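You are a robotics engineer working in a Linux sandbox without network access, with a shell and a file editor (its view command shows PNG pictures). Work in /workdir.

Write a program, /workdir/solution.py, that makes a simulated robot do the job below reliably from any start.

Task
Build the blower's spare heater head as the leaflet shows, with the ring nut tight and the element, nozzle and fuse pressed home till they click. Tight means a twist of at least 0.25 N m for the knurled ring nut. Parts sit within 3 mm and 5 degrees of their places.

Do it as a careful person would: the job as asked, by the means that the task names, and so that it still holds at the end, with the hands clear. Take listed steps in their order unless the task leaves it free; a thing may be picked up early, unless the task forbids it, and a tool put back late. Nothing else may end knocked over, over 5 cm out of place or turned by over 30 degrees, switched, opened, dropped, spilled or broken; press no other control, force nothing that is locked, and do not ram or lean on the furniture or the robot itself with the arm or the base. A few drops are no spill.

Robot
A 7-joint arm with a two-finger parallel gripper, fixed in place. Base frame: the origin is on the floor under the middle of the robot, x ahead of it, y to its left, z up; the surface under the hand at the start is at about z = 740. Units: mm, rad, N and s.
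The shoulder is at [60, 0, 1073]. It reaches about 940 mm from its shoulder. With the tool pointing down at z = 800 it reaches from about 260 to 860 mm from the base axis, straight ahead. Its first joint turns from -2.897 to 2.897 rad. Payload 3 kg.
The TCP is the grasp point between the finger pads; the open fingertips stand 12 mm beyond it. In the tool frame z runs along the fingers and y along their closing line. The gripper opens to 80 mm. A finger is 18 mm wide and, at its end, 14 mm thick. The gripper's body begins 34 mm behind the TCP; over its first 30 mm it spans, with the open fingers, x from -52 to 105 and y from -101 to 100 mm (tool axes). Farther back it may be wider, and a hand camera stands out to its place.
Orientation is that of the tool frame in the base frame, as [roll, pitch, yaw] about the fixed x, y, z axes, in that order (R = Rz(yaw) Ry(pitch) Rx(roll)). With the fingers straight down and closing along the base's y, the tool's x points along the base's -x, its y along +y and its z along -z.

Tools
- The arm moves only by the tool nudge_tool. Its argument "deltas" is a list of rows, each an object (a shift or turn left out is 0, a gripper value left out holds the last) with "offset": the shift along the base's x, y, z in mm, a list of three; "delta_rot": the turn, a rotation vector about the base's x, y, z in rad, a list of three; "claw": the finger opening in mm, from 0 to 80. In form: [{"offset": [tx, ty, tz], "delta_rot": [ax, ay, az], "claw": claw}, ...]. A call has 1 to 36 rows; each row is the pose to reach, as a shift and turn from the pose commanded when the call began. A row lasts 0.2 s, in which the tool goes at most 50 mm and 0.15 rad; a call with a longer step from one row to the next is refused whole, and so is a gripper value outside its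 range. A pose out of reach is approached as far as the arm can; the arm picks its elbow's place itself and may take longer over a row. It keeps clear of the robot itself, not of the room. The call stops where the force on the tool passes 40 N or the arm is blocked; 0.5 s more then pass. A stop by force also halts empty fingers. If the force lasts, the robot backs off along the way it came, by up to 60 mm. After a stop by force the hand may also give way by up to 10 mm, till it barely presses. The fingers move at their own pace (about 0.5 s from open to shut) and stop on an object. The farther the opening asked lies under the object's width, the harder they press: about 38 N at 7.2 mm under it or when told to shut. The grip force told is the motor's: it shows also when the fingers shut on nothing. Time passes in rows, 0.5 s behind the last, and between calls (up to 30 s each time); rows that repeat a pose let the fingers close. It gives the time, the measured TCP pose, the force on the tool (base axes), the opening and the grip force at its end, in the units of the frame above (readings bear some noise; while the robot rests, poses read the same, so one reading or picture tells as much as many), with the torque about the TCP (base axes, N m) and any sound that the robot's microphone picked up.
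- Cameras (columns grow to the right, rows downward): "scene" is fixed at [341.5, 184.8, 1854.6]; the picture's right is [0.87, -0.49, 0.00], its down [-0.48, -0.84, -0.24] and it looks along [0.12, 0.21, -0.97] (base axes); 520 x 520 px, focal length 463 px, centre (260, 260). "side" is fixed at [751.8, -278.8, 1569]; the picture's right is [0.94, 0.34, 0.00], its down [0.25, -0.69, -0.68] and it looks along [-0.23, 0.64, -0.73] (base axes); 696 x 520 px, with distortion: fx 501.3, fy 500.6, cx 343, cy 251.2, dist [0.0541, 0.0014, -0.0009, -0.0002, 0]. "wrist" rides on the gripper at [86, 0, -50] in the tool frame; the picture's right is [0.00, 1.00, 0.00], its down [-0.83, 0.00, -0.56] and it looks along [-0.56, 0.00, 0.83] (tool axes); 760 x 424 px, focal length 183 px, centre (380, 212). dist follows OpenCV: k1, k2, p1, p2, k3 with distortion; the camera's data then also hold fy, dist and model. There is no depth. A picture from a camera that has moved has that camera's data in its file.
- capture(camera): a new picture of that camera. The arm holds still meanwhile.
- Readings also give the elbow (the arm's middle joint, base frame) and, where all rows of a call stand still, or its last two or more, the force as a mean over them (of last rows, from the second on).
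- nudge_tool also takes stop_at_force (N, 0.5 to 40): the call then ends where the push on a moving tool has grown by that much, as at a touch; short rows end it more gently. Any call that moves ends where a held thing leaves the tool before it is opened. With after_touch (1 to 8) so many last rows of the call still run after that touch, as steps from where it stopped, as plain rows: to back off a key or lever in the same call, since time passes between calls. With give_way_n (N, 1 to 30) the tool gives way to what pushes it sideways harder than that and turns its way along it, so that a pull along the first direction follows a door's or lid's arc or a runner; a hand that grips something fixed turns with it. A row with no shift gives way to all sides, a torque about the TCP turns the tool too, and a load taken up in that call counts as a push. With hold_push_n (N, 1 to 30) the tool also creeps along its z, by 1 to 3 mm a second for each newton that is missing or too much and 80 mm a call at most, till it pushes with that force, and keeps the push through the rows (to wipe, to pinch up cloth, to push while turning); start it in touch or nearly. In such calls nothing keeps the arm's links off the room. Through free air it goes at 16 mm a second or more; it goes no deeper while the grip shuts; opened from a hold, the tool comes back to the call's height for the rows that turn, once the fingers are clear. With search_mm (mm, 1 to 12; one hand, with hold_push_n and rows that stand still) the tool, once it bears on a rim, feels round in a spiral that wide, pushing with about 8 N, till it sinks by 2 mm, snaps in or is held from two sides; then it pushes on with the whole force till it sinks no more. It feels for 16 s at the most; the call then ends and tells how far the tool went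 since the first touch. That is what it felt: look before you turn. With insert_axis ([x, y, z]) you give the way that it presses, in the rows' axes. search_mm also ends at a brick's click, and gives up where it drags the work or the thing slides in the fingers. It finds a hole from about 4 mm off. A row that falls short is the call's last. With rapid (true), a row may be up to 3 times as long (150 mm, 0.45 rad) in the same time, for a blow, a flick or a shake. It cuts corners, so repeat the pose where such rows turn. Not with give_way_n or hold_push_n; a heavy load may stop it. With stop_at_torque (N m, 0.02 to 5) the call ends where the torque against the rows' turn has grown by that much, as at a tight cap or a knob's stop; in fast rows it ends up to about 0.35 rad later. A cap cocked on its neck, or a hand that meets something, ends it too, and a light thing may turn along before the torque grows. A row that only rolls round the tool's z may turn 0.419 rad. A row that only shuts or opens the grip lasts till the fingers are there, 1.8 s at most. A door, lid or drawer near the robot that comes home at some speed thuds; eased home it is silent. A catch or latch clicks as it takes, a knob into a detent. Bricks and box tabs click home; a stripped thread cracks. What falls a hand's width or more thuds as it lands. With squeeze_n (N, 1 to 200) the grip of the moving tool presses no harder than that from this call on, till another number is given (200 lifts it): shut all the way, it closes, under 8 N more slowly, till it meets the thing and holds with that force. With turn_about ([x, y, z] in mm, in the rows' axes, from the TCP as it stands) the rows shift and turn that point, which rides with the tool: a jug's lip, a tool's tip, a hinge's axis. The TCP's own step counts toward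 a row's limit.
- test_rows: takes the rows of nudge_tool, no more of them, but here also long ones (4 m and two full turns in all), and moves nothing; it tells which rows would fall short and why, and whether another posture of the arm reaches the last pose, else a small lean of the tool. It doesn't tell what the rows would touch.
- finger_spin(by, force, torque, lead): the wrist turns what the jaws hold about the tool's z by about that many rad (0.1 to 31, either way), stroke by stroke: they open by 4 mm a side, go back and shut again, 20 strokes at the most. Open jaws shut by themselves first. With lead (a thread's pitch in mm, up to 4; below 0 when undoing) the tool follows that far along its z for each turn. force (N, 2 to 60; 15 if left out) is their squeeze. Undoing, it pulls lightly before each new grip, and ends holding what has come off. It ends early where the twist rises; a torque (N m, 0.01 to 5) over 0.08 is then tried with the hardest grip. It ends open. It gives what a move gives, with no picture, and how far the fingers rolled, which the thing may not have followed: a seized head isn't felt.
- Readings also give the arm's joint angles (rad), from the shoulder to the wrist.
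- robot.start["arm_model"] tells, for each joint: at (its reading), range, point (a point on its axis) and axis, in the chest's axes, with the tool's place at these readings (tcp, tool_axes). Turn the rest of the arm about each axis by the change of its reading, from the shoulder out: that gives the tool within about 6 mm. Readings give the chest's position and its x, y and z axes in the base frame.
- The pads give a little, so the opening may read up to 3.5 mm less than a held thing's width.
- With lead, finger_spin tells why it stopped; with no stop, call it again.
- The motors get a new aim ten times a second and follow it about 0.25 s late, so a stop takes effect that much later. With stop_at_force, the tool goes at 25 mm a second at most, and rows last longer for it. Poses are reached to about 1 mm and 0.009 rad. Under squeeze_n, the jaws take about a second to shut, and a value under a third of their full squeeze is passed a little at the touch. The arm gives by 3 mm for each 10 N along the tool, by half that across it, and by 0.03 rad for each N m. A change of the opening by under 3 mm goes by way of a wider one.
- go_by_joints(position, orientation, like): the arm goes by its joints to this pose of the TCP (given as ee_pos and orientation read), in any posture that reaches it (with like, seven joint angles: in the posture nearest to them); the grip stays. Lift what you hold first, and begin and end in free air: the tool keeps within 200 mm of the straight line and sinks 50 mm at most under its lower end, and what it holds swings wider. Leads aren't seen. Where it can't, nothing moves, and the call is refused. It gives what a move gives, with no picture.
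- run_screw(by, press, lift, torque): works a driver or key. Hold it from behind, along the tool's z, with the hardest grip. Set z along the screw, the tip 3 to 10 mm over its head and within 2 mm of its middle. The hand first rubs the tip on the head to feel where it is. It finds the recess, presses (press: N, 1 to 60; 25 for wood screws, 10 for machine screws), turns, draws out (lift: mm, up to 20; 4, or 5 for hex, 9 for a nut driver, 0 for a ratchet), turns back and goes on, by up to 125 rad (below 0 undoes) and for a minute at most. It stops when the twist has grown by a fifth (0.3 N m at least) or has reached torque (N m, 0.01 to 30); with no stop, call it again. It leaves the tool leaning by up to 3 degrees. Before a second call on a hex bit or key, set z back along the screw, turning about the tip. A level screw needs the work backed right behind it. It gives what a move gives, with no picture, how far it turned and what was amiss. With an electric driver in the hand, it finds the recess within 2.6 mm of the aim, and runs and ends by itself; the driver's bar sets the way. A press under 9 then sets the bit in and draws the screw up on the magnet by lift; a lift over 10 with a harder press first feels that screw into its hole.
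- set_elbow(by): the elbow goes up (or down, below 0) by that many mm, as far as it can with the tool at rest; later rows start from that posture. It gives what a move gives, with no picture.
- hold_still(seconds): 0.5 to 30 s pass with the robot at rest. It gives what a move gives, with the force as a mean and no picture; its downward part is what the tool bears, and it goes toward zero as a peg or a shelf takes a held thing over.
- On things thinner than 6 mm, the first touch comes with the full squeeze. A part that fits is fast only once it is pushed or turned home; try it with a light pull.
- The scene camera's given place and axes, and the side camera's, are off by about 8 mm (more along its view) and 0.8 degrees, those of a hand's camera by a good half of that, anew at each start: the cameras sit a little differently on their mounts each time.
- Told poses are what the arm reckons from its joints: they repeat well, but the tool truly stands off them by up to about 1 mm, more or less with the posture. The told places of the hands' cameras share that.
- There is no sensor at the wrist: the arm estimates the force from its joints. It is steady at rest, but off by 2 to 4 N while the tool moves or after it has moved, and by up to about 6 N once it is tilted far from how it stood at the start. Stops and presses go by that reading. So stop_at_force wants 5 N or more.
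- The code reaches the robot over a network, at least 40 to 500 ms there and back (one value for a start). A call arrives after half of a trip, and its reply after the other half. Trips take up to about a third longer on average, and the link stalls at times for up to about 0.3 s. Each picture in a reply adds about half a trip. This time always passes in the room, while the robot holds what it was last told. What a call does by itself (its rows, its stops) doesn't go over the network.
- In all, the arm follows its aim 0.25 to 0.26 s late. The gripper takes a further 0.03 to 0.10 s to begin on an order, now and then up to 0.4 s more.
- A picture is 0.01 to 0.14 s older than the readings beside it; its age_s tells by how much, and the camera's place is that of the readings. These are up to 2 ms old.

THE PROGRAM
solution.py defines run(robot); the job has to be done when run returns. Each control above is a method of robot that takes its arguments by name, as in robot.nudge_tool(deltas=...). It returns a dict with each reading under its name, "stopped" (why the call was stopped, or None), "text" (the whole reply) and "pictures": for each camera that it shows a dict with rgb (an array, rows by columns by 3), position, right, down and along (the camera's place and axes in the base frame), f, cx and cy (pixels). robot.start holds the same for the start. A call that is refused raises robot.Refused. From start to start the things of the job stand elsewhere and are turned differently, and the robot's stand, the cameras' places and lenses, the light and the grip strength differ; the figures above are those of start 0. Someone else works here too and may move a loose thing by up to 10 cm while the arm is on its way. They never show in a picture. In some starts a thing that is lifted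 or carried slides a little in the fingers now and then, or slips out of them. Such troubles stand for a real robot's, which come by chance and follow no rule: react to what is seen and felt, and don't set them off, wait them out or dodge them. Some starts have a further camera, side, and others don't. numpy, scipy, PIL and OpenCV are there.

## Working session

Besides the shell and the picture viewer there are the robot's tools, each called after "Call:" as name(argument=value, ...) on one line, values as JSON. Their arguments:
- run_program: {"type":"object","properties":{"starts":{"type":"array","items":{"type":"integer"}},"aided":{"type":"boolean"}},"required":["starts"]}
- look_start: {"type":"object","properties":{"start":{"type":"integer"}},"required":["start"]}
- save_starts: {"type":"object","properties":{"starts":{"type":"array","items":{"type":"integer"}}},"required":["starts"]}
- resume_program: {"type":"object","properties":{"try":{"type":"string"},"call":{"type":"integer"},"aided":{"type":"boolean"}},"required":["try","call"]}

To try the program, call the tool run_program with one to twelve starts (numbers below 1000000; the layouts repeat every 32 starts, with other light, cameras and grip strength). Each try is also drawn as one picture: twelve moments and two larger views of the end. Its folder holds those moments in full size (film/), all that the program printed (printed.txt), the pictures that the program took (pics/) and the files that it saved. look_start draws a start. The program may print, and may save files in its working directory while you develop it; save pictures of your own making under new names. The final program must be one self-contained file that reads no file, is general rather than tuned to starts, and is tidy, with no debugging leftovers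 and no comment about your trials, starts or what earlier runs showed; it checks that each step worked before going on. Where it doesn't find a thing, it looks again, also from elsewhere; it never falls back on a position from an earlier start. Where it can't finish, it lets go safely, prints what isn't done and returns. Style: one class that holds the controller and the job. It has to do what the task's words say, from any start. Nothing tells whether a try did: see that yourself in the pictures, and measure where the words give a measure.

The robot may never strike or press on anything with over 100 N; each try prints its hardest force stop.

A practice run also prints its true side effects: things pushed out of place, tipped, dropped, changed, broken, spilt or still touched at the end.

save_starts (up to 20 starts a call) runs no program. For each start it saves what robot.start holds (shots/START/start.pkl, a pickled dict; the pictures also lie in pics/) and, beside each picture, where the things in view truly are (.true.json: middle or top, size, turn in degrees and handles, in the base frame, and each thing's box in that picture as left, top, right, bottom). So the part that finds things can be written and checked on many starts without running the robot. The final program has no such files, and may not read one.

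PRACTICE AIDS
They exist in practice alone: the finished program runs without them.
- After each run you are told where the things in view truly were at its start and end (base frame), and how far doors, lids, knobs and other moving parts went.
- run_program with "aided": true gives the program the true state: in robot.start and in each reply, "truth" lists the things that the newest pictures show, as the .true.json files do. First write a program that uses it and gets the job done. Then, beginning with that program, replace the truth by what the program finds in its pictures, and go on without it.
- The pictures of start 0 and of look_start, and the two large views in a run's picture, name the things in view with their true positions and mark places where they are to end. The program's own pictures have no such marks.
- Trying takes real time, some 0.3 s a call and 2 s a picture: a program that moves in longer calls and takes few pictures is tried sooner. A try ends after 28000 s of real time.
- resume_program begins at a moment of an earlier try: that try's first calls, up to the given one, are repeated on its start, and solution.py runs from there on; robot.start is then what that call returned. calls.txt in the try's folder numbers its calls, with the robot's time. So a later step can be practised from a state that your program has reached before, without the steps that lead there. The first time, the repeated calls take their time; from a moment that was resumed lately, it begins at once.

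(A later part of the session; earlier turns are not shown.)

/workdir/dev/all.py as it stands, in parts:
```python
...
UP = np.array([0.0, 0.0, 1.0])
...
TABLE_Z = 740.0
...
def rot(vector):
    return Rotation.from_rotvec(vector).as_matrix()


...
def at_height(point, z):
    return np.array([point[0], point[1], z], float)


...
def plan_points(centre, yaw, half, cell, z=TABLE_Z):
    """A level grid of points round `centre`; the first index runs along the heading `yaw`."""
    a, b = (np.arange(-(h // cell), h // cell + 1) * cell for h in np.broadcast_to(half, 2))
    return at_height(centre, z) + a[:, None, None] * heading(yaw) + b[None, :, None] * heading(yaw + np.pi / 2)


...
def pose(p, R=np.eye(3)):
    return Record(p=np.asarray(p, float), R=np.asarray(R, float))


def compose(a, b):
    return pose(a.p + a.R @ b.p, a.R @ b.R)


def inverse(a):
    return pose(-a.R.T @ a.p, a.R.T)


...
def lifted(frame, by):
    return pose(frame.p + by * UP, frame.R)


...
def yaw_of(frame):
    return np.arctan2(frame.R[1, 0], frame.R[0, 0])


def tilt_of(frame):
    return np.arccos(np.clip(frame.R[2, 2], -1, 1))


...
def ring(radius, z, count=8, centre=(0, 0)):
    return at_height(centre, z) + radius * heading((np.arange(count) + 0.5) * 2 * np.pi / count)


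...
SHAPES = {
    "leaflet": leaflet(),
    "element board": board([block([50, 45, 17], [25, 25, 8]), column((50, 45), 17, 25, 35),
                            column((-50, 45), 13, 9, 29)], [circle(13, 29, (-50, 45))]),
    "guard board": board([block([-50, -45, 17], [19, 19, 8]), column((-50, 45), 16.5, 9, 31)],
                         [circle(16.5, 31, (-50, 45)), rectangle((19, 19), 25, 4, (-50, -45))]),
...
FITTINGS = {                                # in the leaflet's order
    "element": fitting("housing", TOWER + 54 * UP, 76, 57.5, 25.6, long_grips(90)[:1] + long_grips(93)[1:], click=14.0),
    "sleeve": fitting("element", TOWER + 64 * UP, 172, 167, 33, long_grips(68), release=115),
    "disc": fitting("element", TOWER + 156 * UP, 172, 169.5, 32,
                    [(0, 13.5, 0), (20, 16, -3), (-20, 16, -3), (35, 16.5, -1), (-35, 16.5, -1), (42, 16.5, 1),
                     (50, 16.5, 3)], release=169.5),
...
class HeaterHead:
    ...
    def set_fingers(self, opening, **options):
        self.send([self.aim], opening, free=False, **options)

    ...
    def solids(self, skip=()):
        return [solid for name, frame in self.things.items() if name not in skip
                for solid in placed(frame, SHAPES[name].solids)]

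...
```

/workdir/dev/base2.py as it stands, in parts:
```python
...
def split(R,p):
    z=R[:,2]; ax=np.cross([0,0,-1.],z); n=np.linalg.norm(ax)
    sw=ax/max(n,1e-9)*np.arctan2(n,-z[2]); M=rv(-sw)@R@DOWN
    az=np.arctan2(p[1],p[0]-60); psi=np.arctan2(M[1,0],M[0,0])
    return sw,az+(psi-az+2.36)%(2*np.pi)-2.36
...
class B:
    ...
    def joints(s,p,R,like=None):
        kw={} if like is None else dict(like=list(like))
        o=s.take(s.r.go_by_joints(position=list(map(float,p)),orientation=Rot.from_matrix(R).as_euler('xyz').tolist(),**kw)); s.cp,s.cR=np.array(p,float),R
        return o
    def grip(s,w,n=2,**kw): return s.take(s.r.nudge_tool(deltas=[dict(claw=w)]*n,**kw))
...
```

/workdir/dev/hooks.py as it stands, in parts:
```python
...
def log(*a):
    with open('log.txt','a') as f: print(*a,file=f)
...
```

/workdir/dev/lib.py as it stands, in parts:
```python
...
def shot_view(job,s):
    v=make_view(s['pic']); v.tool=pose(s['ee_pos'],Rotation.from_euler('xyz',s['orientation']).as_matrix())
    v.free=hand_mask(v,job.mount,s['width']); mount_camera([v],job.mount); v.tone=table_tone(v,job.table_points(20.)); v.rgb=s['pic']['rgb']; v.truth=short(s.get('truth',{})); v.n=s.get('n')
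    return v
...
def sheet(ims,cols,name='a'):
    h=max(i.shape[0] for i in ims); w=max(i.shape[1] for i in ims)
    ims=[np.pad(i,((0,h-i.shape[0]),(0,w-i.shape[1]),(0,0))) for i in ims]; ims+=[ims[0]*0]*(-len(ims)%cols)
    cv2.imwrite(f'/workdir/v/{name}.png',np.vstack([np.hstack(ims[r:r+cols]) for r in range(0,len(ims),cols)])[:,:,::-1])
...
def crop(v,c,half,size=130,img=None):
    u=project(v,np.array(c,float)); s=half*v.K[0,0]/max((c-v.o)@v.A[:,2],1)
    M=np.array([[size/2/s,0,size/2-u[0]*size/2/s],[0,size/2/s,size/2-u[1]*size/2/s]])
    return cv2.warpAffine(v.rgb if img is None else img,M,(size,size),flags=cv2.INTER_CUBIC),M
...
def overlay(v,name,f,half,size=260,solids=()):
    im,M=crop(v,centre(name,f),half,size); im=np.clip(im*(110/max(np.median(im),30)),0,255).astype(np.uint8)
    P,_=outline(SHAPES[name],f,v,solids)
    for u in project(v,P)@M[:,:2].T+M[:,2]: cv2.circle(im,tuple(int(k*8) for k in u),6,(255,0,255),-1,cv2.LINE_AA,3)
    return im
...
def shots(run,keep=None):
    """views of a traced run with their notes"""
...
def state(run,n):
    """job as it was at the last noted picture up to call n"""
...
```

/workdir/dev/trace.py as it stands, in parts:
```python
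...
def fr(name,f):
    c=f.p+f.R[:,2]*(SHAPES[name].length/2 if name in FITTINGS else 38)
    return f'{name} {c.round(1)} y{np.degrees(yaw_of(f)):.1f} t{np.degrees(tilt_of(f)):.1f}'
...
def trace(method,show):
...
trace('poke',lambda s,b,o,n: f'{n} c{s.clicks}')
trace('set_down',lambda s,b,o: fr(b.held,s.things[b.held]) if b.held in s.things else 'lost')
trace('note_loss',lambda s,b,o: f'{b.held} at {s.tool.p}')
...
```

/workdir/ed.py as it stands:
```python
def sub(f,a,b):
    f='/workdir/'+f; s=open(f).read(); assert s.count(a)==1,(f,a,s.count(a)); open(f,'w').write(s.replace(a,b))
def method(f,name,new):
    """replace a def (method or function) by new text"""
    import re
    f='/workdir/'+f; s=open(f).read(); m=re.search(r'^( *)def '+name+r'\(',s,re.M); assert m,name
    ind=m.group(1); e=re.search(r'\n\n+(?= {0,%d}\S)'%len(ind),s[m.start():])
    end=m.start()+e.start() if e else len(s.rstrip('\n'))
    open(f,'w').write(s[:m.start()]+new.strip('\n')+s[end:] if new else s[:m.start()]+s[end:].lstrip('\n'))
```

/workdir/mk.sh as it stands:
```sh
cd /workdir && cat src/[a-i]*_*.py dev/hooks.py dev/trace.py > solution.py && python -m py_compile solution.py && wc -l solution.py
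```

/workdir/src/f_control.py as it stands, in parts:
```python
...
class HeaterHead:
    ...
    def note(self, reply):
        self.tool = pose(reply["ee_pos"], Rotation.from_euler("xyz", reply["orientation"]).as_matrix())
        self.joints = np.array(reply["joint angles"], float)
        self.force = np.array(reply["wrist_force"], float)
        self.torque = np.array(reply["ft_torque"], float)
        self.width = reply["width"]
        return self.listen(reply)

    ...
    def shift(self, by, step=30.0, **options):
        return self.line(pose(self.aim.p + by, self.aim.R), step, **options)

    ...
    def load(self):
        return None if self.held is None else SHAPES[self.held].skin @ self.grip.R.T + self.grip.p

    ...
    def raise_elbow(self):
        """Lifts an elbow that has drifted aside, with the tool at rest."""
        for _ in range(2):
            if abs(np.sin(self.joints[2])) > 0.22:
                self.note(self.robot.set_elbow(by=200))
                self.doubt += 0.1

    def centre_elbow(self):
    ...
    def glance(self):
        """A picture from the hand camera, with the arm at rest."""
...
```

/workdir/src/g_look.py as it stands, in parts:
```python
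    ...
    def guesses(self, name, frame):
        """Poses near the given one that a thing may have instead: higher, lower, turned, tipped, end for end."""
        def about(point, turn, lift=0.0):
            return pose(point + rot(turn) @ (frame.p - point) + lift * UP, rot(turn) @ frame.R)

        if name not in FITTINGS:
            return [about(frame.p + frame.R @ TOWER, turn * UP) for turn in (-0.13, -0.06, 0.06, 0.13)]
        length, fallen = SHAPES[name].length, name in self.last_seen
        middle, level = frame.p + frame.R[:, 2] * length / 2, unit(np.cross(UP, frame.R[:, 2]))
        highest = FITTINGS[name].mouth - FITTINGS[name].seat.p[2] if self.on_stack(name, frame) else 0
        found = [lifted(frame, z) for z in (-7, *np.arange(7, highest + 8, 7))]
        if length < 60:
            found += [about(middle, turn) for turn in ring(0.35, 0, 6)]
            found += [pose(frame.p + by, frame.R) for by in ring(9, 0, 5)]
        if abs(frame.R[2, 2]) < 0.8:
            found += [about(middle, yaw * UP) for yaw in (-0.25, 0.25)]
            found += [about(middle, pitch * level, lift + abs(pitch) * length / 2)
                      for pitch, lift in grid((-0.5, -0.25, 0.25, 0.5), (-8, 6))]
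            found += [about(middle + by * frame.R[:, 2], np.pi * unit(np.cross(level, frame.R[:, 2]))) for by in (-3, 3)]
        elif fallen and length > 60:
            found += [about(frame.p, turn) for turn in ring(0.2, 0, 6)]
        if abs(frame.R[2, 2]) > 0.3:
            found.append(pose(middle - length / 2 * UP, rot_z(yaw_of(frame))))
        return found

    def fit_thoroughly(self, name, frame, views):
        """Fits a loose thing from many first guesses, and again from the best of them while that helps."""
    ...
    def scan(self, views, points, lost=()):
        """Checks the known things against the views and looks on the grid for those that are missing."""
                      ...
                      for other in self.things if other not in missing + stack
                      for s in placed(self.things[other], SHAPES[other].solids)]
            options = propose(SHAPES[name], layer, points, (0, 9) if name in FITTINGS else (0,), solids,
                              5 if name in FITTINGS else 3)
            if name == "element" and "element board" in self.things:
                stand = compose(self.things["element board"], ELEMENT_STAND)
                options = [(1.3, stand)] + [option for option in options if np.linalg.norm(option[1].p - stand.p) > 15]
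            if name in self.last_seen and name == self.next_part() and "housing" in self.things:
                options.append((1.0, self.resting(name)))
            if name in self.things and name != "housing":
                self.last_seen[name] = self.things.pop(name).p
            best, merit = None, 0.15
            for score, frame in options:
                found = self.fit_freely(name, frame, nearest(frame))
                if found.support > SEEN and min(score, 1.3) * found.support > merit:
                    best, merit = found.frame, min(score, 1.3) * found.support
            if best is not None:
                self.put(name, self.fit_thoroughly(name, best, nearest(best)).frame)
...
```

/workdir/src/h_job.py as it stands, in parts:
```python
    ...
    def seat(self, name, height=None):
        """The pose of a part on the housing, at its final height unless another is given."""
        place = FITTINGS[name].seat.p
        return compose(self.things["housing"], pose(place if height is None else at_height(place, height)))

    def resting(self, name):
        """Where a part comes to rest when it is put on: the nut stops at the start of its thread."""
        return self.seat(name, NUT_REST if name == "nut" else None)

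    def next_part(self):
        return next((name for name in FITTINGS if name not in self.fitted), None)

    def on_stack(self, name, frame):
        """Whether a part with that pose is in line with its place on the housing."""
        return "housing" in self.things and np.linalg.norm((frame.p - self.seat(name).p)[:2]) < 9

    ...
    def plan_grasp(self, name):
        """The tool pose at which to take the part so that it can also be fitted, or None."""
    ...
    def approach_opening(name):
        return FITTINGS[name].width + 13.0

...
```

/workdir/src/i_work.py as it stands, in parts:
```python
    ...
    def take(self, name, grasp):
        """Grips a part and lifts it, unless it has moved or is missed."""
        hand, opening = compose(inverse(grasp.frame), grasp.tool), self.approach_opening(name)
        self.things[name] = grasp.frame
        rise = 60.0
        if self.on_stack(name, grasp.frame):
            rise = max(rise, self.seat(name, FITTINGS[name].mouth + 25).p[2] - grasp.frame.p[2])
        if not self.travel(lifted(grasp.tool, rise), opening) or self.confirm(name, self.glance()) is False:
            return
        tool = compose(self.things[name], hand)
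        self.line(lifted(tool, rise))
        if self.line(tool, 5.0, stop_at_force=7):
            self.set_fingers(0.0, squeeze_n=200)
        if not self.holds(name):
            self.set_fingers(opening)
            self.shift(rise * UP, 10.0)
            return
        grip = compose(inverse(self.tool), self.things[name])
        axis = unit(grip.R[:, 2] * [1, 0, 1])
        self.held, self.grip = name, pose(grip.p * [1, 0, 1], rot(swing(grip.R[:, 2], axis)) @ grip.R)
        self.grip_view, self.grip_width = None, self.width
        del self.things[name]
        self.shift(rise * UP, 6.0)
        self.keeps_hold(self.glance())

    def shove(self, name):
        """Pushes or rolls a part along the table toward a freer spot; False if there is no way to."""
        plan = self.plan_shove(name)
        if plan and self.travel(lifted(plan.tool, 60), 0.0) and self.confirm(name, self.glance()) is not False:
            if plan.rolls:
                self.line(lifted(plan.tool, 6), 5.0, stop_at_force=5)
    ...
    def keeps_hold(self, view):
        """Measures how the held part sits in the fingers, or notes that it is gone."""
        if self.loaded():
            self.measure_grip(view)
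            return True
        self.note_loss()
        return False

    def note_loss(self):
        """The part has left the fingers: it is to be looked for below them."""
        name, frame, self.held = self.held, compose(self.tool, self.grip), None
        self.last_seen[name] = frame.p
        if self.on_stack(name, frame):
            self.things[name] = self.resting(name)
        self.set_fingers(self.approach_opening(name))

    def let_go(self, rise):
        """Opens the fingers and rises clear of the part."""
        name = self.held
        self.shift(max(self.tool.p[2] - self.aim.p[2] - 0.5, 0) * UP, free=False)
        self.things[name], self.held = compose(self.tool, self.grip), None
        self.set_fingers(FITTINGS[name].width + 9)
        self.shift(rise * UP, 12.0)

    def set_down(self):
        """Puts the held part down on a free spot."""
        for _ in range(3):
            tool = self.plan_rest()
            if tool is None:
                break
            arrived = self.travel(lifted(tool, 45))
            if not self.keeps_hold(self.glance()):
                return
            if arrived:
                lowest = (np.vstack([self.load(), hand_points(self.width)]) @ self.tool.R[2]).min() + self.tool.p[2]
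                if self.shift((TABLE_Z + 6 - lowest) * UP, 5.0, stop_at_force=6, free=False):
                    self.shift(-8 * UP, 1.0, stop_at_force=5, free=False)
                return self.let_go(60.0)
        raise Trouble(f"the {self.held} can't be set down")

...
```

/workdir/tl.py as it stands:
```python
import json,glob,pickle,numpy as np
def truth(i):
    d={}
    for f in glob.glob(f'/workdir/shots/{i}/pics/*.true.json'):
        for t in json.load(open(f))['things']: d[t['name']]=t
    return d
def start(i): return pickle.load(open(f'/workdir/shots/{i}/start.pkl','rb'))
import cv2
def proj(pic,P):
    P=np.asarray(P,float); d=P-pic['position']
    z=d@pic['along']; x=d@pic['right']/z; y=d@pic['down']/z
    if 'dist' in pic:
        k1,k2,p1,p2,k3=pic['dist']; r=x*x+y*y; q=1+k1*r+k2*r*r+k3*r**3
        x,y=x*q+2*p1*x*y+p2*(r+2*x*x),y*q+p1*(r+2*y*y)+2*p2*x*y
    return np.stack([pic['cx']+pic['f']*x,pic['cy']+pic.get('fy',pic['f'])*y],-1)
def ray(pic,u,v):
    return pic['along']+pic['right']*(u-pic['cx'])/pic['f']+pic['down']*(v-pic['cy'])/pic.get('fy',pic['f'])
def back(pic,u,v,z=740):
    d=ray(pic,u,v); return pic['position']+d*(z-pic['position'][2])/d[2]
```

```bash
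cd /workdir; ./lg 043_start38 . 125 240 | cut -c1-200; grep -l leant runs/043*/log.txt; for r in runs/043*; do echo $r; grep ' wrench \|raise_elbow' $r/log.txt | cut -c1-150; done
```

```text
 127 234.8 feed True
 132 239.5 confirm True housing [603.8 127.2 778.] y-154.0 t0.0 d[-0. -0.08 0.02] sup 0.50/187
 132 239.5 confirm True disc [613.6 142.8 901.5] y-154.0 t0.0 d[0.67 -0.01 0.] sup 0.50/63
 132 239.5 insert disc True c1
 137 251.7 swing_joints True q[0.08 0.78 -0.01 1.31 0.01 1.04 0.09]
 139 252.8 inspect guard [791. 61.3 800.6] y0.0 t0.0 sup 0.55
 142 257.6 confirm True guard [791.1 61.7 800.6] y0.0 t0.0 d[0.13 0.31 -0.] sup 0.51/210
 148 267.7 measure_grip None w37.4 [0.28 -0. 94.14] ax-0.11 -> [-1.99 -0.48 130.27] ax0.13 near 0.22/117 best 0.44 n9 guard [792.4 64.1 824.3] y-0.0 t0.4
 148 267.7 take guard True c0.0 w37.4 q[-0.05 0.78 0.18 1.38 -0.14 1. -0.89]
 >> 149 273.1 ['heard: pop' 'stopped in row 13: the held thing left the tool; the commanded pose is now the measured one']
 149 273.1 travel FAILED [611.87 141.38 1074.25] gap 1.4 q[-0.01 0.07 0.27 1.98 -0.02 1.1 -0.72]
 152 275.5 note_loss guard at [612.2 141.4 1075.]
 152 275.5 line_up None q[-0.01 0.07 0.27 1.98 -0.02 1.1 -0.72]
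 152 275.5 insert guard False c0
 153 277.1 swing_joints True q[0.2 0.07 0.05 1.98 0. 1.1 -0.73]
 170 319.3 swing_joints True q[-0.23 0.03 -0.26 2.15 -0.11 1.19 -0.38]
 >> 171 320.3 ['out of reach approached as far as the arm can: row 1']
 >> 172 321.2 ['out of reach approached as far as the arm can: row 1']
 172 321.2 raise_elbow -0.26 -> q[-0.23 0.03 -0.26 2.15 -0.11 1.19 -0.38]
 175 324.2 swing_joints True q[-0.23 0.03 -0.26 2.15 -0.11 1.19 -0.38]
 >> 176 325.2 ['out of reach approached as far as the arm can: row 1']
 >> 177 326.1 ['out of reach approached as far as the arm can: row 1']
 177 326.1 raise_elbow -0.26 -> q[-0.23 0.03 -0.26 2.15 -0.11 1.19 -0.38]
 182 334.7 swing_joints True q[0.67 0.09 0.02 2.07 -0.11 1.21 -0.38]
 189 346.3 swing_joints True q[0.76 0.72 0.04 1.2 -0.22 1.03 -2.34]
 199 360.4 swing_joints True q[-0.29 0.21 -0.02 2. -0.23 0.76 -2.28]
 206 378.6 swing_joints True q[0.29 -0.32 0.04 2.53 -0.1 1.16 -0.36]
 210 384.3 swing_joints True q[0.81 0.07 0.06 2.09 -0.11 1.21 -0.38]
 217 397.0 swing_joints True q[0.88 0.72 0.02 1.2 -0.2 1.03 -2.35]
 224 406.8 swing_joints True q[0.25 -0.07 -0.04 2.36 -0.26 0.67 -2.24]
 228 412.2 swing_joints True q[0.02 -0.01 -0.26 2.28 -0.26 0.69 -2.25]
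 >> 229 413.1 ['out of reach approached as far as the arm can: row 1']
 >> 230 414.1 ['out of reach approached as far as the arm can: row 1']
 230 414.1 raise_elbow -0.26 -> q[0.02 -0.01 -0.26 2.28 -0.26 0.69 -2.25]
 234 423.4 swing_joints True q[0.02 -0.01 -0.26 2.28 -0.26 0.69 -2.25]
 >> 235 424.3 ['out of reach approached as far as the arm can: row 1']
 >> 236 425.3 ['out of reach approached as far as the arm can: row 1']
 236 425.3 raise_elbow -0.26 -> q[0.02 -0.01 -0.26 2.28 -0.26 0.69 -2.25]
 238 427.7 swing_joints True q[0.02 -0.05 -0.26 2.24 -0.25 0.78 -2.26]
 >> 239 428.6 ['out of reach approached as far as the arm can: row 1']
 >> 240 429.6 ['out of reach approached as far as the arm can: row 1']
 240 429.6 raise_elbow -0.26 -> q[0.02 -0.05 -0.26 2.24 -0.25 0.78 -2.26]
END ['element' 'sleeve' 'disc']
runs/043_start111
 286  557.9 wrench True 55.9 55.9 55.9 55.9 55.9 75.8 75.8 N44
 293  565.9 wrench True 55.5 55.5 55.5 55.5 55.5 75.5 75.5 N44
 322  621.4 raise_elbow 0.24 -> q[-0.4  -0.04  0.24  2.35  0.01  0.84  0.12]
 355  658.7 raise_elbow 0.23 -> q[-0.39 -0.03  0.23  2.35  0.01  0.82  0.12]
 365  682.3 raise_elbow -0.65 -> q[-0.17  0.92 -0.26  1.46 -1.29  0.38 -1.22]
runs/043_start114
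 205  400.2 raise_elbow -1.12 -> q[ 0.83  0.51 -0.16  2.16 -1.71  0.62 -0.61]
 308  618.8 raise_elbow -0.22 -> q[ 1.06  0.75 -0.22  1.9  -2.48  0.82 -0.18]
 313  629.9 raise_elbow -0.25 -> q[ 0.81  0.73  0.04  1.92 -2.54  0.91 -0.3 ]
 343  697.3 raise_elbow -0.22 -> q[ 1.06  0.75 -0.22  1.9  -2.49  0.82 -0.18]
 359  722.1 wrench True 56.3 56.3 56.3 56.3 56.3 56.3 56.3 56.3 56.3 56.3 76.3 76.3 N30
 370  734.9 wrench True 57.1 57.1 56.9 56.5 56.2 55.8 55.8 55.8 55.8 75.8 75.8 N30
runs/043_start116
 286  605.3 wrench True 55.6 55.6 55.6 55.6 55.6 55.6 75.6 75.6 N30
 295  616.5 wrench True 56.4 56.4 55.9 55.9 55.9 55.9 55.9 75.9 75.9 N30
runs/043_start120
 153  301.2 raise_elbow 0.68 -> q[ 0.27  0.46  0.53  1.89  0.69 -0.   -0.99]
 195  385.0 raise_elbow -0.73 -> q[ 1.03  0.54 -0.34  1.71 -0.77  0.55 -1.67]
 240  472.8 raise_elbow -0.24 -> q[ 0.96  0.82 -0.24  1.74 -2.57  0.73 -0.15]
 245  483.5 raise_elbow -0.28 -> q[ 0.83  0.81 -0.09  1.76 -2.6   0.78 -0.24]
 263  523.6 raise_elbow -0.25 -> q[ 0.97  0.83 -0.25  1.74 -2.57  0.72 -0.14]
 268  534.5 raise_elbow -0.29 -> q[ 0.85  0.81 -0.12  1.75 -2.59  0.77 -0.22]
 281  565.1 raise_elbow -0.26 -> q[ 0.75  0.81 -0.02  1.76 -2.61  0.8  -0.28]
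 315  621.3 wrench False 56.1 56.1 56.1 56.1 56.1 56.1 56.1 56.1 56.1 56.1 56.1 56.1 56.1 56.1 56.1 56.1 56.1 56.1 56.1 76.2 76.2 N41
 327  641.3 wrench True 56.8 56.8 56.8 56.8 56.8 56.8 75.9 75.9 N41
 334  649.8 wrench True 56.1 56.1 56.1 56.1 56.1 76.2 76.2 N41
runs/043_start121
  10   15.7 raise_elbow 0.36 -> q[ 0.65 -0.03  0.36  2.13 -0.1   1.28 -0.39]
  15   20.4 raise_elbow 0.36 -> q[ 0.65 -0.03  0.36  2.13 -0.1   1.28 -0.39]
 265  491.2 raise_elbow -0.26 -> q[ 0.83  0.98 -0.07  1.39 -2.48  0.56 -0.41]
 283  523.4 raise_elbow -0.23 -> q[ 0.95  0.99 -0.23  1.38 -2.45  0.5  -0.32]
 288  532.6 raise_elbow -0.28 -> q[ 0.85  0.98 -0.1   1.39 -2.48  0.55 -0.39]
 305  564.3 raise_elbow -0.26 -> q[ 0.83  0.97 -0.07  1.39 -2.48  0.55 -0.41]
 323  597.1 raise_elbow -0.22 -> q[ 0.94  0.99 -0.22  1.38 -2.45  0.5  -0.32]
 328  605.7 raise_elbow -0.27 -> q[ 0.83  0.97 -0.08  1.39 -2.49  0.55 -0.4 ]
 355  644.2 wrench True 55.7 55.7 55.7 55.7 55.7 55.7 55.7 55.7 55.7 55.7 55.7 55.7 55.7 75.8 75.8 N35
 363  653.0 wrench True 57.1 57.1 57.1 57.1 57.1 57.1 76.1 76.1 N35
runs/043_start122
   2    3.9 raise_elbow -0.83 -> q[-0.31 -0.3  -0.39  2.49 -0.14  0.94 -0.61]
 253  470.5 raise_elbow -0.25 -> q[ 0.57  0.63 -0.25  2.15 -2.4   0.95 -0.14]
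 258  481.8 raise_elbow -0.29 -> q[ 0.3   0.61  0.01  2.17 -2.46  1.04 -0.24]
 284  545.1 raise_elbow -0.26 -> q[ 0.58  0.63 -0.26  2.15 -2.41  0.94 -0.13]
 289  556.5 raise_elbow -0.30 -> q[ 0.39  0.61 -0.07  2.16 -2.44  1.01 -0.21]
 301  575.1 wrench True 55.8 55.8 55.8 55.8 55.8 55.8 75.8 75.8 N45
 308  582.4 wrench True 55.9 55.9 55.7 55.5 55.5 75.6 75.6 N45
runs/043_start125
 236  434.0 raise_elbow -0.23 -> q[ 1.12  0.71 -0.23  1.92 -2.49  0.76 -0.19]
 241  444.0 raise_elbow -0.25 -> q[ 0.94  0.69 -0.04  1.94 -2.52  0.82 -0.28]
 267  503.6 raise_elbow -0.23 -> q[ 1.12  0.71 -0.23  1.92 -2.47  0.75 -0.2 ]
 272  514.8 raise_elbow -0.26 -> q[ 0.87  0.69  0.04  1.94 -2.52  0.85 -0.32]
 306  567.1 wrench False 55.8 55.8 55.8 55.8 55.8 55.8 55.8 55.8 55.8 55.8 55.8 55.8 55.8 55.8 55.8 55.8 55.8 55.8 55.8 75.5 75.5 N36
 317  583.8 wrench True 57.1 57.1 57.1 57.1 57.1 76.2 76.2 N36
 324  591.2 wrench True 57.1 57.1 57.1 57.1 57.1 76.2 76.2 N36
runs/043_start127
 240  437.7 raise_elbow -0.26 -> q[ 0.78  0.8  -0.04  1.72 -2.58  0.7  -0.31]
 262  480.7 raise_elbow -0.22 -> q[ 0.94  0.82 -0.22  1.71 -2.55  0.64 -0.2 ]
 267  490.2 raise_elbow -0.27 -> q[ 0.77  0.8  -0.03  1.73 -2.58  0.71 -0.3 ]
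 285  525.9 raise_elbow -0.23 -> q[ 0.95  0.82 -0.23  1.71 -2.55  0.64 -0.2 ]
 290  535.0 raise_elbow -0.27 -> q[ 0.76  0.8  -0.02  1.73 -2.58  0.71 -0.31]
 316  566.8 wrench False 57.0 57.0 57.0 57.0 57.0 57.0 56.8 56.8 56.6 56.2 56.2 56.0 56.0 56.0 56.0 56.0 56.0 56.0 56.0 76.0 76.0 N21
 342  598.7 wrench False 57.3 57.3 57.3 57.3 57.3 57.3 57.3 57.3 57.3 57.3 57.3 57.3 57.3 57.3 57.3 57.3 57.3 57.3 57.3 76.3 76.3 N21
 362  624.4 wrench True 57.3 57.3 57.3 57.0 56.5 56.2 55.8 55.8 55.8 56.0 56.3 56.8 57.3 57.3 76.2 76.2 N21
 377  640.3 wrench True 57.3 57.3 57.3 57.1 56.6 56.3 56.0 55.8 55.8 56.0 56.3 56.6 56.6 75.5 75.5 N21
runs/043_start38
  14   23.4 raise_elbow -0.31 -> q[-0.17 -0.03 -0.31  2.12 -0.12  1.28 -0.38]
  19   28.3 raise_elbow -0.31 -> q[-0.17 -0.03 -0.31  2.12 -0.12  1.28 -0.38]
 172  321.2 raise_elbow -0.26 -> q[-0.23  0.03 -0.26  2.15 -0.11  1.19 -0.38]
 177  326.1 raise_elbow -0.26 -> q[-0.23  0.03 -0.26  2.15 -0.11  1.19 -0.38]
 230  414.1 raise_elbow -0.26 -> q[ 0.02 -0.01 -0.26  2.28 -0.26  0.69 -2.25]
 236  425.3 raise_elbow -0.26 -> q[ 0.02 -0.01 -0.26  2.28 -0.26  0.69 -2.25]
 240  429.6 raise_elbow -0.26 -> q[ 0.02 -0.05 -0.26  2.24 -0.25  0.78 -2.26]
runs/043_start85
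  14   22.2 raise_elbow 0.31 -> q[ 0.31 -0.02  0.31  2.12 -0.1   1.27 -0.39]
  19   27.1 raise_elbow 0.31 -> q[ 0.31 -0.02  0.31  2.12 -0.1   1.27 -0.39]
 126  241.3 raise_elbow 0.26 -> q[-0.33 -0.05  0.26  2.45  0.02  0.73 -0.98]
 141  260.6 raise_elbow 0.26 -> q[-0.33 -0.03  0.26  2.46  0.02  0.72 -0.97]
 302  609.7 wrench True 56.2 56.2 56.2 56.2 56.2 56.2 56.2 56.2 76.0 76.0 N27
 312  621.0 wrench True 56.6 56.6 56.6 55.8 55.8 55.8 55.8 55.8 75.7 75.7 N27
 433  862.9 raise_elbow 0.28 -> q[-0.59  0.03  0.28  2.23 -0.26  0.71 -2.24]
 438  867.9 raise_elbow 0.28 -> q[-0.59  0.03  0.28  2.23 -0.26  0.71 -2.24]
```

View /workdir/runs/043_start38/film.png

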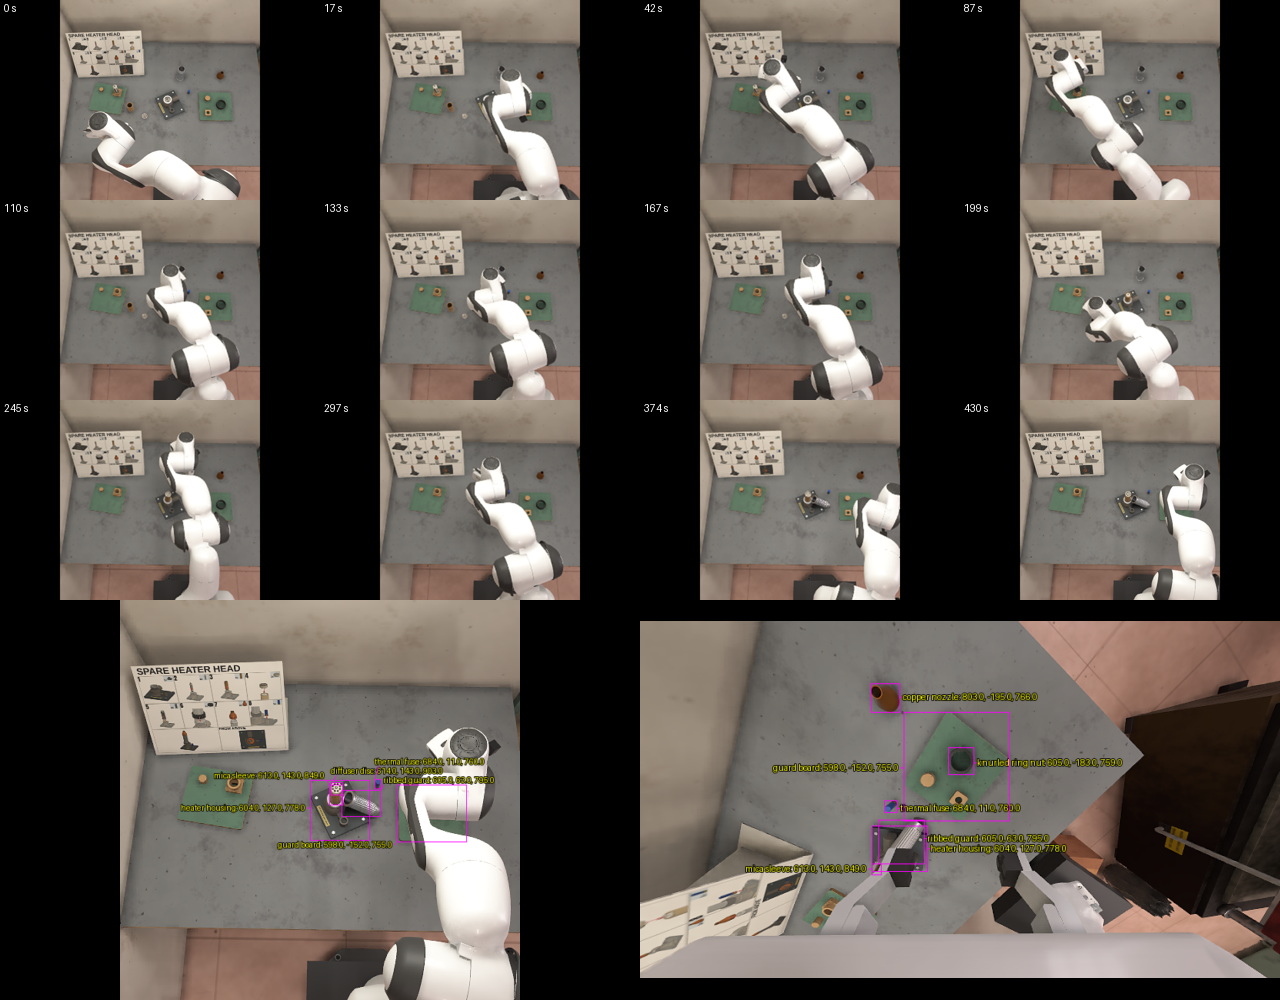

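```bash
cd /workdir && cat src/d_find.py && python - <<'EOF'
import glob,re,numpy as np
for f in sorted(glob.glob('runs/03[3457]*/log.txt')+glob.glob('runs/043*/log.txt')):
    out=[]
    for l in open(f):
        m=re.match(r'\s*(\d+)\s+\S+ measure_grip \S+ w(\S+) \[(.*?)\] ax\S+ -> \[(.*?)\] ax.*  (\w+) \[',l)
        if m:
            a,b=(np.array(m.group(k).split(),float) for k in (3,4))
            if np.linalg.norm(a-b)>3.5: out.append(f'{m.group(1)}:{m.group(5)} slid {np.linalg.norm(a-b):.0f} w{m.group(2)}')
        if 'note_loss' in l: out.append('LOSS '+' '.join(l.split()[0:4:3]))
        if 'heard: pop' in l: out.append('pop')
    if out: print(f[5:-8],out)
EOF
```

```text
# ---------------------------------------------------------------- finding things by their colours

def colour_votes(t, colour):
    """How much tones, measured against the table's, look like the named colour."""
    light, red, blue = np.moveaxis(t, -1, 0)
    if colour == "light":
        return np.clip(light, -1, 0.6)
    measure = {"green": like_board(t),
               "pale": np.minimum(light / 0.3 + 0.1, 3 - np.abs(red - blue - 0.1) / 0.09),
               "tan": np.minimum((red - blue - 0.15) / 0.2, red / 0.05 + 1),
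               "amber": np.minimum((red - blue - 0.4) / 0.3, (0.62 - red) / 0.2),
               "copper": np.minimum((red - blue - 0.4) / 0.3, (red - 0.24) / 0.14),
               "brass": (red - blue - 0.35) / 1.2,
               "blue": (blue - red - 0.2) / 0.35}[colour]
    return np.clip(measure, 0, 1)


def coat_match(thing, frame, views, solids):
    """How well (0 to 1) the views show a part's colour where it would be with that pose."""
    if thing.coat is None:
        return 1.0
    points = frame.p + (0.9 * thing.skin + 0.05 * thing.length * UP) @ frame.R.T
    votes = []
    for view in views:
        t, seen = tones_at(view, points)
        votes.extend(colour_votes(t - view.tone, thing.coat[0])[seen & ~hidden(solids, view.o, points, 0)])
    return np.clip(np.mean(votes) / thing.coat[1], 0, 1) if votes else 0.0


def make_layers(views, points):
    """A function that gives the views' mean vote for a colour at some height over a level grid."""
    steps = np.array([points[0, 1], points[1, 0]]) - points[0, 0]

    def warp(view, image, z):
        H = view.K @ view.A.T @ np.array([*steps, points[0, 0] + z * UP - view.o]).T
        return cv2.warpPerspective(image, H, points.shape[1::-1], flags=cv2.INTER_LINEAR | cv2.WARP_INVERSE_MAP)

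    def weight(view):
        """A view counts where it is free and looks down steeply."""
        fall = -unit(rays(view, grid(*map(np.arange, view.free.shape))[:, ::-1]))[:, 2].reshape(view.free.shape)
        return (view.free * np.maximum(fall * np.abs(fall) - 0.2, 0)).astype(np.float32)

    weights = [weight(view) for view in views]

    @functools.lru_cache(maxsize=2)
    def votes(colour):
        return [w * colour_votes(tones(view.log) - view.tone, colour) for view, w in zip(views, weights)]

    @functools.lru_cache(maxsize=48)
    def layer(colour, z):
        total, count = (sum(warp(*pair, z) for pair in zip(views, images)) for images in (votes(colour), weights))
        return total / (count + 0.12)

    return layer


def propose(thing, layer, points, floors, solids, count):
    """The likeliest places of a thing on the grid, as (score, pose), leaving out those within solids."""
    steps = np.array([points[1, 0], points[0, 1]]) - points[0, 0]
    rows, columns = points.shape[:2]
    found = []
    for (R, lift, probes), floor in itertools.product(thing.postures, floors):
        middle = R @ thing.core.mean(0) * [1, 1, 0]
        score = np.zeros((rows, columns), np.float32)
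        for colour, weight, places in probes:
            for place in places @ R.T - middle:
                i, j = np.rint(steps @ place / (steps[0] @ steps[0])).astype(int)
                if abs(i) < rows and abs(j) < columns:
                    votes = layer(colour, 4 * round((place[2] + lift + floor) / 4))
                    score[max(-i, 0):rows - i, max(-j, 0):columns - j] += (
                        weight / len(places) * votes[max(i, 0):rows + i, max(j, 0):columns + j])
        peaks = np.flatnonzero((score == cv2.dilate(score, np.ones((7, 7)))) & (score > 0.15))
        peaks = peaks[np.argsort(-score.flat[peaks])[:60]]
        feet = points.reshape(-1, 3)[peaks] - middle + (lift + floor) * UP
        free = clearance(solids, feet[:, None] + thing.core @ R.T) > 2
        found += [(float(s), pose(p, R)) for s, p in zip(score.flat[peaks][free][:count], feet[free])]
    standing, lying = [], []
    for score, frame in sorted(found, key=lambda f: -f[0]):
        chosen = standing if tilt_of(frame) < 0.1 else lying
        if len(chosen) < count and all(gap(frame, other) > 30 for _, other in chosen):
            chosen.append((score, frame))
    return standing + lying


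# ---------------------------------------------------------------- fitting outlines

def outline(thing, frame, view, solids):
    """Points and tangents of the thing's edges and silhouette that the view should show."""
    eye = (view.o - frame.p) @ frame.R
    edges = [thing.edges]
    for a, b in thing.walls:
        count = int((b[1] - a[1]) / 4)
        cosine = (a[0] + (a[0] - b[0]) / (b[1] - a[1]) * (a[1] - eye[2])) / max(np.hypot(*eye[:2]), 1e-6)
        for side in (-1, 1) if count > 1 and abs(cosine) < 0.95 else ():
            out = heading(np.arctan2(eye[1], eye[0]) + side * np.arccos(cosine))
            edges.append(segment(a[0] * out + a[1] * UP, b[0] * out + b[1] * UP, count + 2)[1:-1])
    edges = np.vstack(edges)
    shown = ~hidden(thing.inner, eye, edges[:, :3], -0.5)
    if thing.bore and not 0 < eye[2] < thing.length:
        near = int(eye[2] > 0)
        exits = edges[:, :2] + (eye[:2] - edges[:, :2]) * (near * thing.length - edges[:, 2:3]) / (eye[2] - edges[:, 2:3])
        shown |= np.maximum(np.hypot(*exits.T) - thing.bore[near], np.hypot(*edges[:, :2].T) - max(thing.bore)) < 0.1
    edges = edges[shown]
    points, tangents = edges[:, :3] @ frame.R.T + frame.p, edges[:, 3:] @ frame.R.T
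    shown = (sample(view.free, project(view, points)) > 0.99) & ~hidden(solids, view.o, points, -0.6)
    return points[shown], tangents[shown]


def edge_profiles(view, pixels, normals, offsets):
    """How crisp an edge (0 to 1) crosses each normal at those offsets, which are half a pixel apart."""
    wider = np.r_[offsets[0] - 0.5, offsets, offsets[-1] + 0.5]
    line = pixels[:, None] + wider[:, None] * normals[:, None]
    along = normals[:, None, ::-1] * [1, -1]
    colours = sum(sample(view.soft, line + k * along) for k in (-1, 0, 1)) / 3
    step = tones(colours[:, 2:] - colours[:, :-2]) / (colours.mean((1, 2))[:, None, None] + 15)
    strength = np.linalg.norm(step * [1, 0.6, 0.6], axis=2)
    return strength / (strength + 0.07)


def fit_outline(thing, frame, views, spread, solids=(), pivot=None):
    """The pose near `frame` that puts the thing's outline on edges, and how well the pictures bear it out.

    `spread` holds the likely shifts and turns, along and about the axes of `pivot`.
    """
    pivot = pivot or pose(frame.p + frame.R @ thing.core.mean(0))
    moves = np.kron(np.eye(2), pivot.R) * spread
    x, dice = np.zeros(6), np.random.default_rng(0)

    def moved(x):
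        shift, turn = np.split(moves @ x, 2)
        return pose(pivot.p + shift + rot(turn) @ (frame.p - pivot.p), rot(turn) @ frame.R)

    def measure(x, scale):
        """Per outline point: pixels gained for each unit of x, the edge profile and the tolerance."""
        rows, now = [], moved(x)
        for view in views:
            points, tangents = outline(thing, now, view, solids)
            pixels = project(view, points)
            normals = unit(project(view, points + tangents) - pixels)[:, ::-1] * [1, -1]
            pull = np.stack([((project(view, points + 0.1 * d) - pixels) * normals).sum(1) / 0.1 for d in np.eye(3)], 1)
            J = np.hstack([pull, np.cross(points - pivot.p - moves[:3] @ x, pull)]) @ moves
            rows.append((view, pixels, normals, J, np.hypot(0.45, 0.35 * np.linalg.norm(pull, axis=1))))
        J, tolerance = np.vstack([row[3] for row in rows]), np.concatenate([row[4] for row in rows])
        if len(J) < 12:
            return None
        reach = np.ceil(np.clip(2.2 * scale * np.percentile(np.linalg.norm(J, axis=1), 80), 4, 40))
        offsets = np.arange(-reach, reach + 0.1, 0.5)
        crisp = np.vstack([edge_profiles(*row[:3], offsets) for row in rows])
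        return J, offsets, crisp, tolerance, [len(row[1]) for row in rows]

    for scale in (1.0, 0.4, 0, 0, 0, 0, 0):
        seen = measure(x, scale)
        if seen is None:
            return Record(frame=frame, support=0.0, least=0.0, count=0)
        J, offsets, crisp, tolerance, counts = seen
        if scale:
            step = np.zeros(6)
            for width in scale * np.array([1, 0.5, 0.25, 0.12]):
                blur = max(1.0, 0.6 * width * np.median(np.linalg.norm(J, axis=1)))
                ridges = ndimage.gaussian_filter1d(crisp, blur) - 0.7 * ndimage.gaussian_filter1d(crisp, 3 * blur + 3)
                trials = step + width * np.vstack([np.zeros(6), dice.normal(size=(500, 6))])
                index = np.clip(np.rint(2 * (trials @ J.T - offsets[0])), 0, len(offsets) - 1).astype(int)
                gain = ridges[np.arange(len(J)), index].mean(1) - 0.0015 * ((x + trials) ** 2).sum(1)
                step = trials[gain.argmax()]
        else:
            before, peak, after = crisp[:, :-2], crisp[:, 1:-1], crisp[:, 2:]
            place = offsets[1:-1] + 0.5 * np.clip(peak_offset(before, peak, after), -0.5, 0.5)
            worth = peak * (peak >= before) * (peak > after) * np.exp(-(place / tolerance[:, None]) ** 2 / 4.5)
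            best = np.arange(len(J)), worth.argmax(1)
            weight = (worth[best] * peak[best] / tolerance ** 2)[:, None]
            step = np.linalg.solve(J.T @ (weight * J) + 4 * np.eye(6), (weight * J).T @ place[best] - 4 * x)
        x = x + step
    by_view = [part.mean() for part in np.split(worth[best], np.cumsum(counts)) if len(part) >= 0.5 * max(counts)]
    return Record(frame=moved(x), support=worth[best].mean(), least=min(by_view), count=len(J))
033_start65 ['202:nut slid 10 w55.3']
033_start72 ['pop', 'LOSS 239 nut']
033_start73 ['pop']
035_start109 ['pop']
035_start110 ['LOSS 209 nut']
035_start113 ['pop']
035_start118 ['148:guard slid 36 w37.4', 'LOSS 194 nut']
037_start119 ['pop']
037_start122 ['pop']
037_start124 ['147:guard slid 29 w37.9']
037_start126 ['198:guard slid 24 w39.0']
043_start116 ['325:nozzle slid 6 w44.8']
043_start38 ['148:guard slid 36 w37.4', 'pop', 'LOSS 152 guard']
```

```bash
cd /workdir && python - <<'EOF'
from ed import *
sub('src/i_work.py','''        self.shift(rise * UP, 6.0)
        self.keeps_hold(self.glance())
''','''        self.shift(rise * UP, 6.0)
        if self.keeps_hold(self.glance()) and not self.on_stack(name, grasp.frame) and self.dangles(grip):
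            self.lower(compose(self.tool, self.grip).p[2] - grasp.frame.p[2])

    def dangles(self, grip):
        """Whether the held part has slid so far from that grip that only its end is left between the fingers."""
        return np.linalg.norm(self.grip.p - grip.p) > 8 and inverse(self.grip).p[2] > SHAPES[self.held].waist[1][1]
''')
sub('src/i_work.py','''                if self.shift((TABLE_Z + 6 - lowest) * UP, 5.0, stop_at_force=6, free=False):
                    self.shift(-8 * UP, 1.0, stop_at_force=5, free=False)
                return self.let_go(60.0)
''','''                return self.lower(lowest - TABLE_Z)
''')
sub('src/i_work.py','''    def set_down(self):''','''    def lower(self, by):
        """Lowers the held part by about that much, till it touches, and lets go."""
        if self.shift((6 - by) * UP, 5.0, stop_at_force=6, free=False):
            self.shift(-8 * UP, 1.0, stop_at_force=5, free=False)
        self.let_go(60.0)

    def set_down(self):''')
sub('src/f_control.py','''        for _ in range(2):
            if abs(np.sin(self.joints[2])) > 0.22:
                self.note(self.robot.set_elbow(by=200))
                self.doubt += 0.1
''','''        for _ in range(2):
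            if abs(np.sin(self.joints[1]) * np.sin(self.joints[2])) > 0.17:
                self.note(self.robot.set_elbow(by=200))
                self.doubt += 0.1
''')
sub('dev/trace.py',"trace('set_down'","trace('lower',lambda s,b,o,by: f'{by:.1f} '+fr(b.held,s.things[b.held]))\ntrace('set_down'")
EOF
sed -n '/^def state/,/^def /p' dev/lib.py; cat > dev/t55.py <<'EOF'
exec(open('/workdir/dev/lib.py').read())
d=pickle.load(open('/workdir/runs/043_start38/shots.pkl','rb'))
print([s['n'] for s in d['shots'] if s['n']>148])
job=state('043_start38',168)
if isinstance(job,tuple): job=job[0]
V=[shot_view(job,s) for s in d['shots'] if 152<s['n']<=168]
print(len(V),job.things.keys(),job.last_seen)
sheet([np.clip(crop(v,(605,90,795),120,400)[0]*1.3,0,255).astype(np.uint8) for v in V],3)
EOF
python dev/t55.py
```

```text
def state(run,n):
    """job as it was at the last noted picture up to call n"""
    d=pickle.load(open(glob.glob(f'/workdir/runs/{run}')[0]+'/shots.pkl','rb'))
    job=HeaterHead(Stub(d['start'])); s=[s for s in d['shots'] if 'notes' in s and s['n']<=n][-1]; N=s['notes'][-1]
    job.things={k:pose(*f) for k,f in N['things'].items()}; job.fitted=N['fitted']; job.held=N['held']; job.grip=N['grip'] and pose(*N['grip']); job.mount=pose(*N['mount']); job.last_seen=dict(N.get('last_seen',{}))
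    job.tool=job.aim=pose(s['ee_pos'],Rotation.from_euler('xyz',s['orientation']).as_matrix()); job.width=s['width']; job.truth=short(s['truth'])
    if 'table' in N: job.table=pose(*N['table'])
    else:
        job.first_look(); V=[shot_view(job,s) for s in d['shots'][:8]]
        job.table=find_table(V,job.table.p,yaw_of(job.table)+np.radians(np.arange(-2,2.1,0.5)),30,4.0)
    return job
def why(job,tools,lifts,opening,skip=(),close=()):
[151, 156, 159, 162, 165, 168, 174, 180, 184, 187, 191, 194, 197, 201, 204, 208, 212, 215, 219, 222, 226, 232]
5 dict_keys(['leaflet', 'element board', 'guard board', 'housing', 'nozzle', 'fuse', 'nut', 'element', 'sleeve', 'disc', 'guard']) {'guard': array([613.47, 143.26, 944.73])}
```

View /workdir/v/a.png

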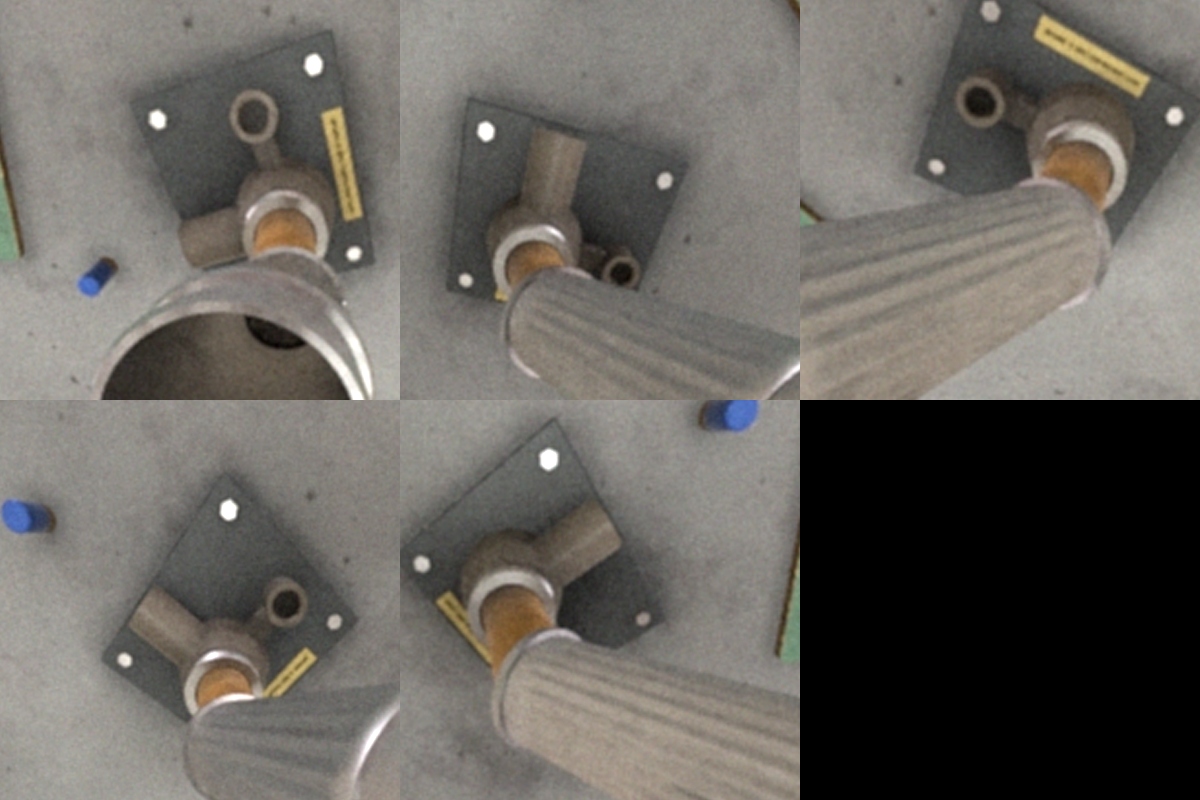

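```bash
cd /workdir && python - <<'EOF'
from ed import *
sub('src/g_look.py','''        highest = FITTINGS[name].mouth - FITTINGS[name].seat.p[2] if self.on_stack(name, frame) else 0
        found = [lifted(frame, z) for z in (-7, *np.arange(7, highest + 8, 7))]
''','''        found = [lifted(frame, z) for z in (-7, 7)]
        if self.on_stack(name, frame):
            heights = np.arange(self.seat(name).p[2], self.seat(name, FITTINGS[name].mouth + 8).p[2], 7)
            found += [pose(at_height(frame.p, z), frame.R) for z in heights] + self.perches(name) * fallen
''')
sub('src/g_look.py','''                options.append((1.0, self.resting(name)))
''','''                options += [(1.0, place) for place in [self.resting(name), *self.perches(name)]]
''')
sub('src/h_job.py','''    def next_part(self):''','''    def perches(self, name):
        """Poses of a part that has fallen onto its place and caught there: upright first, then cocked."""
        top = self.seat(name, FITTINGS[name].mouth - 2)
        return [top] + [pose(top.p - 0.2 * SHAPES[name].length * UP, rot(turn) @ top.R) for turn in ring(0.2, 0, 6)]

    def next_part(self):''')
sub('src/i_work.py','''            self.things[name] = self.resting(name)
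        self.set_fingers(self.approach_opening(name))''','''            self.things[name] = self.perches(name)[0]
        self.set_fingers(self.approach_opening(name))''')
EOF
cat > dev/t55.py <<'EOF'
exec(open('/workdir/dev/lib.py').read())
d=pickle.load(open('/workdir/runs/043_start38/shots.pkl','rb'))
job=state('043_start38',168)
V=[shot_view(job,s) for s in d['shots'] if 152<s['n']<=168]
job.things['guard']=job.perches('guard')[0]
t=time.time(); f=job.fit_thoroughly('guard',job.things['guard'],V[:2]); print(time.time()-t,f.frame.p-job.seat('guard',0).p,np.degrees(tilt_of(f.frame)),f.support,f.least)
ims=[overlay(v,'guard',f.frame,110,300,job.solids(['guard'])) for v in V]
job.scan(V[2:],plan_points(at_height(job.things['guard'].p,740),yaw_of(job.table),210,3.0),lost=['guard'])
if 'guard' in job.things:
    g=job.things['guard']; print(g.p-job.seat('guard',0).p,np.degrees(tilt_of(g)))
    ims+=[overlay(v,'guard',g,110,300,job.solids(['guard'])) for v in V]
    print(job.plan_grasp('guard'))
sheet(ims,5)
EOF
python dev/t55.py
```

```text
4.921765089035034 [-16.87  -7.78 139.03] 0.005876948214358516 0.2602368750179988 0.14463521954244518
```

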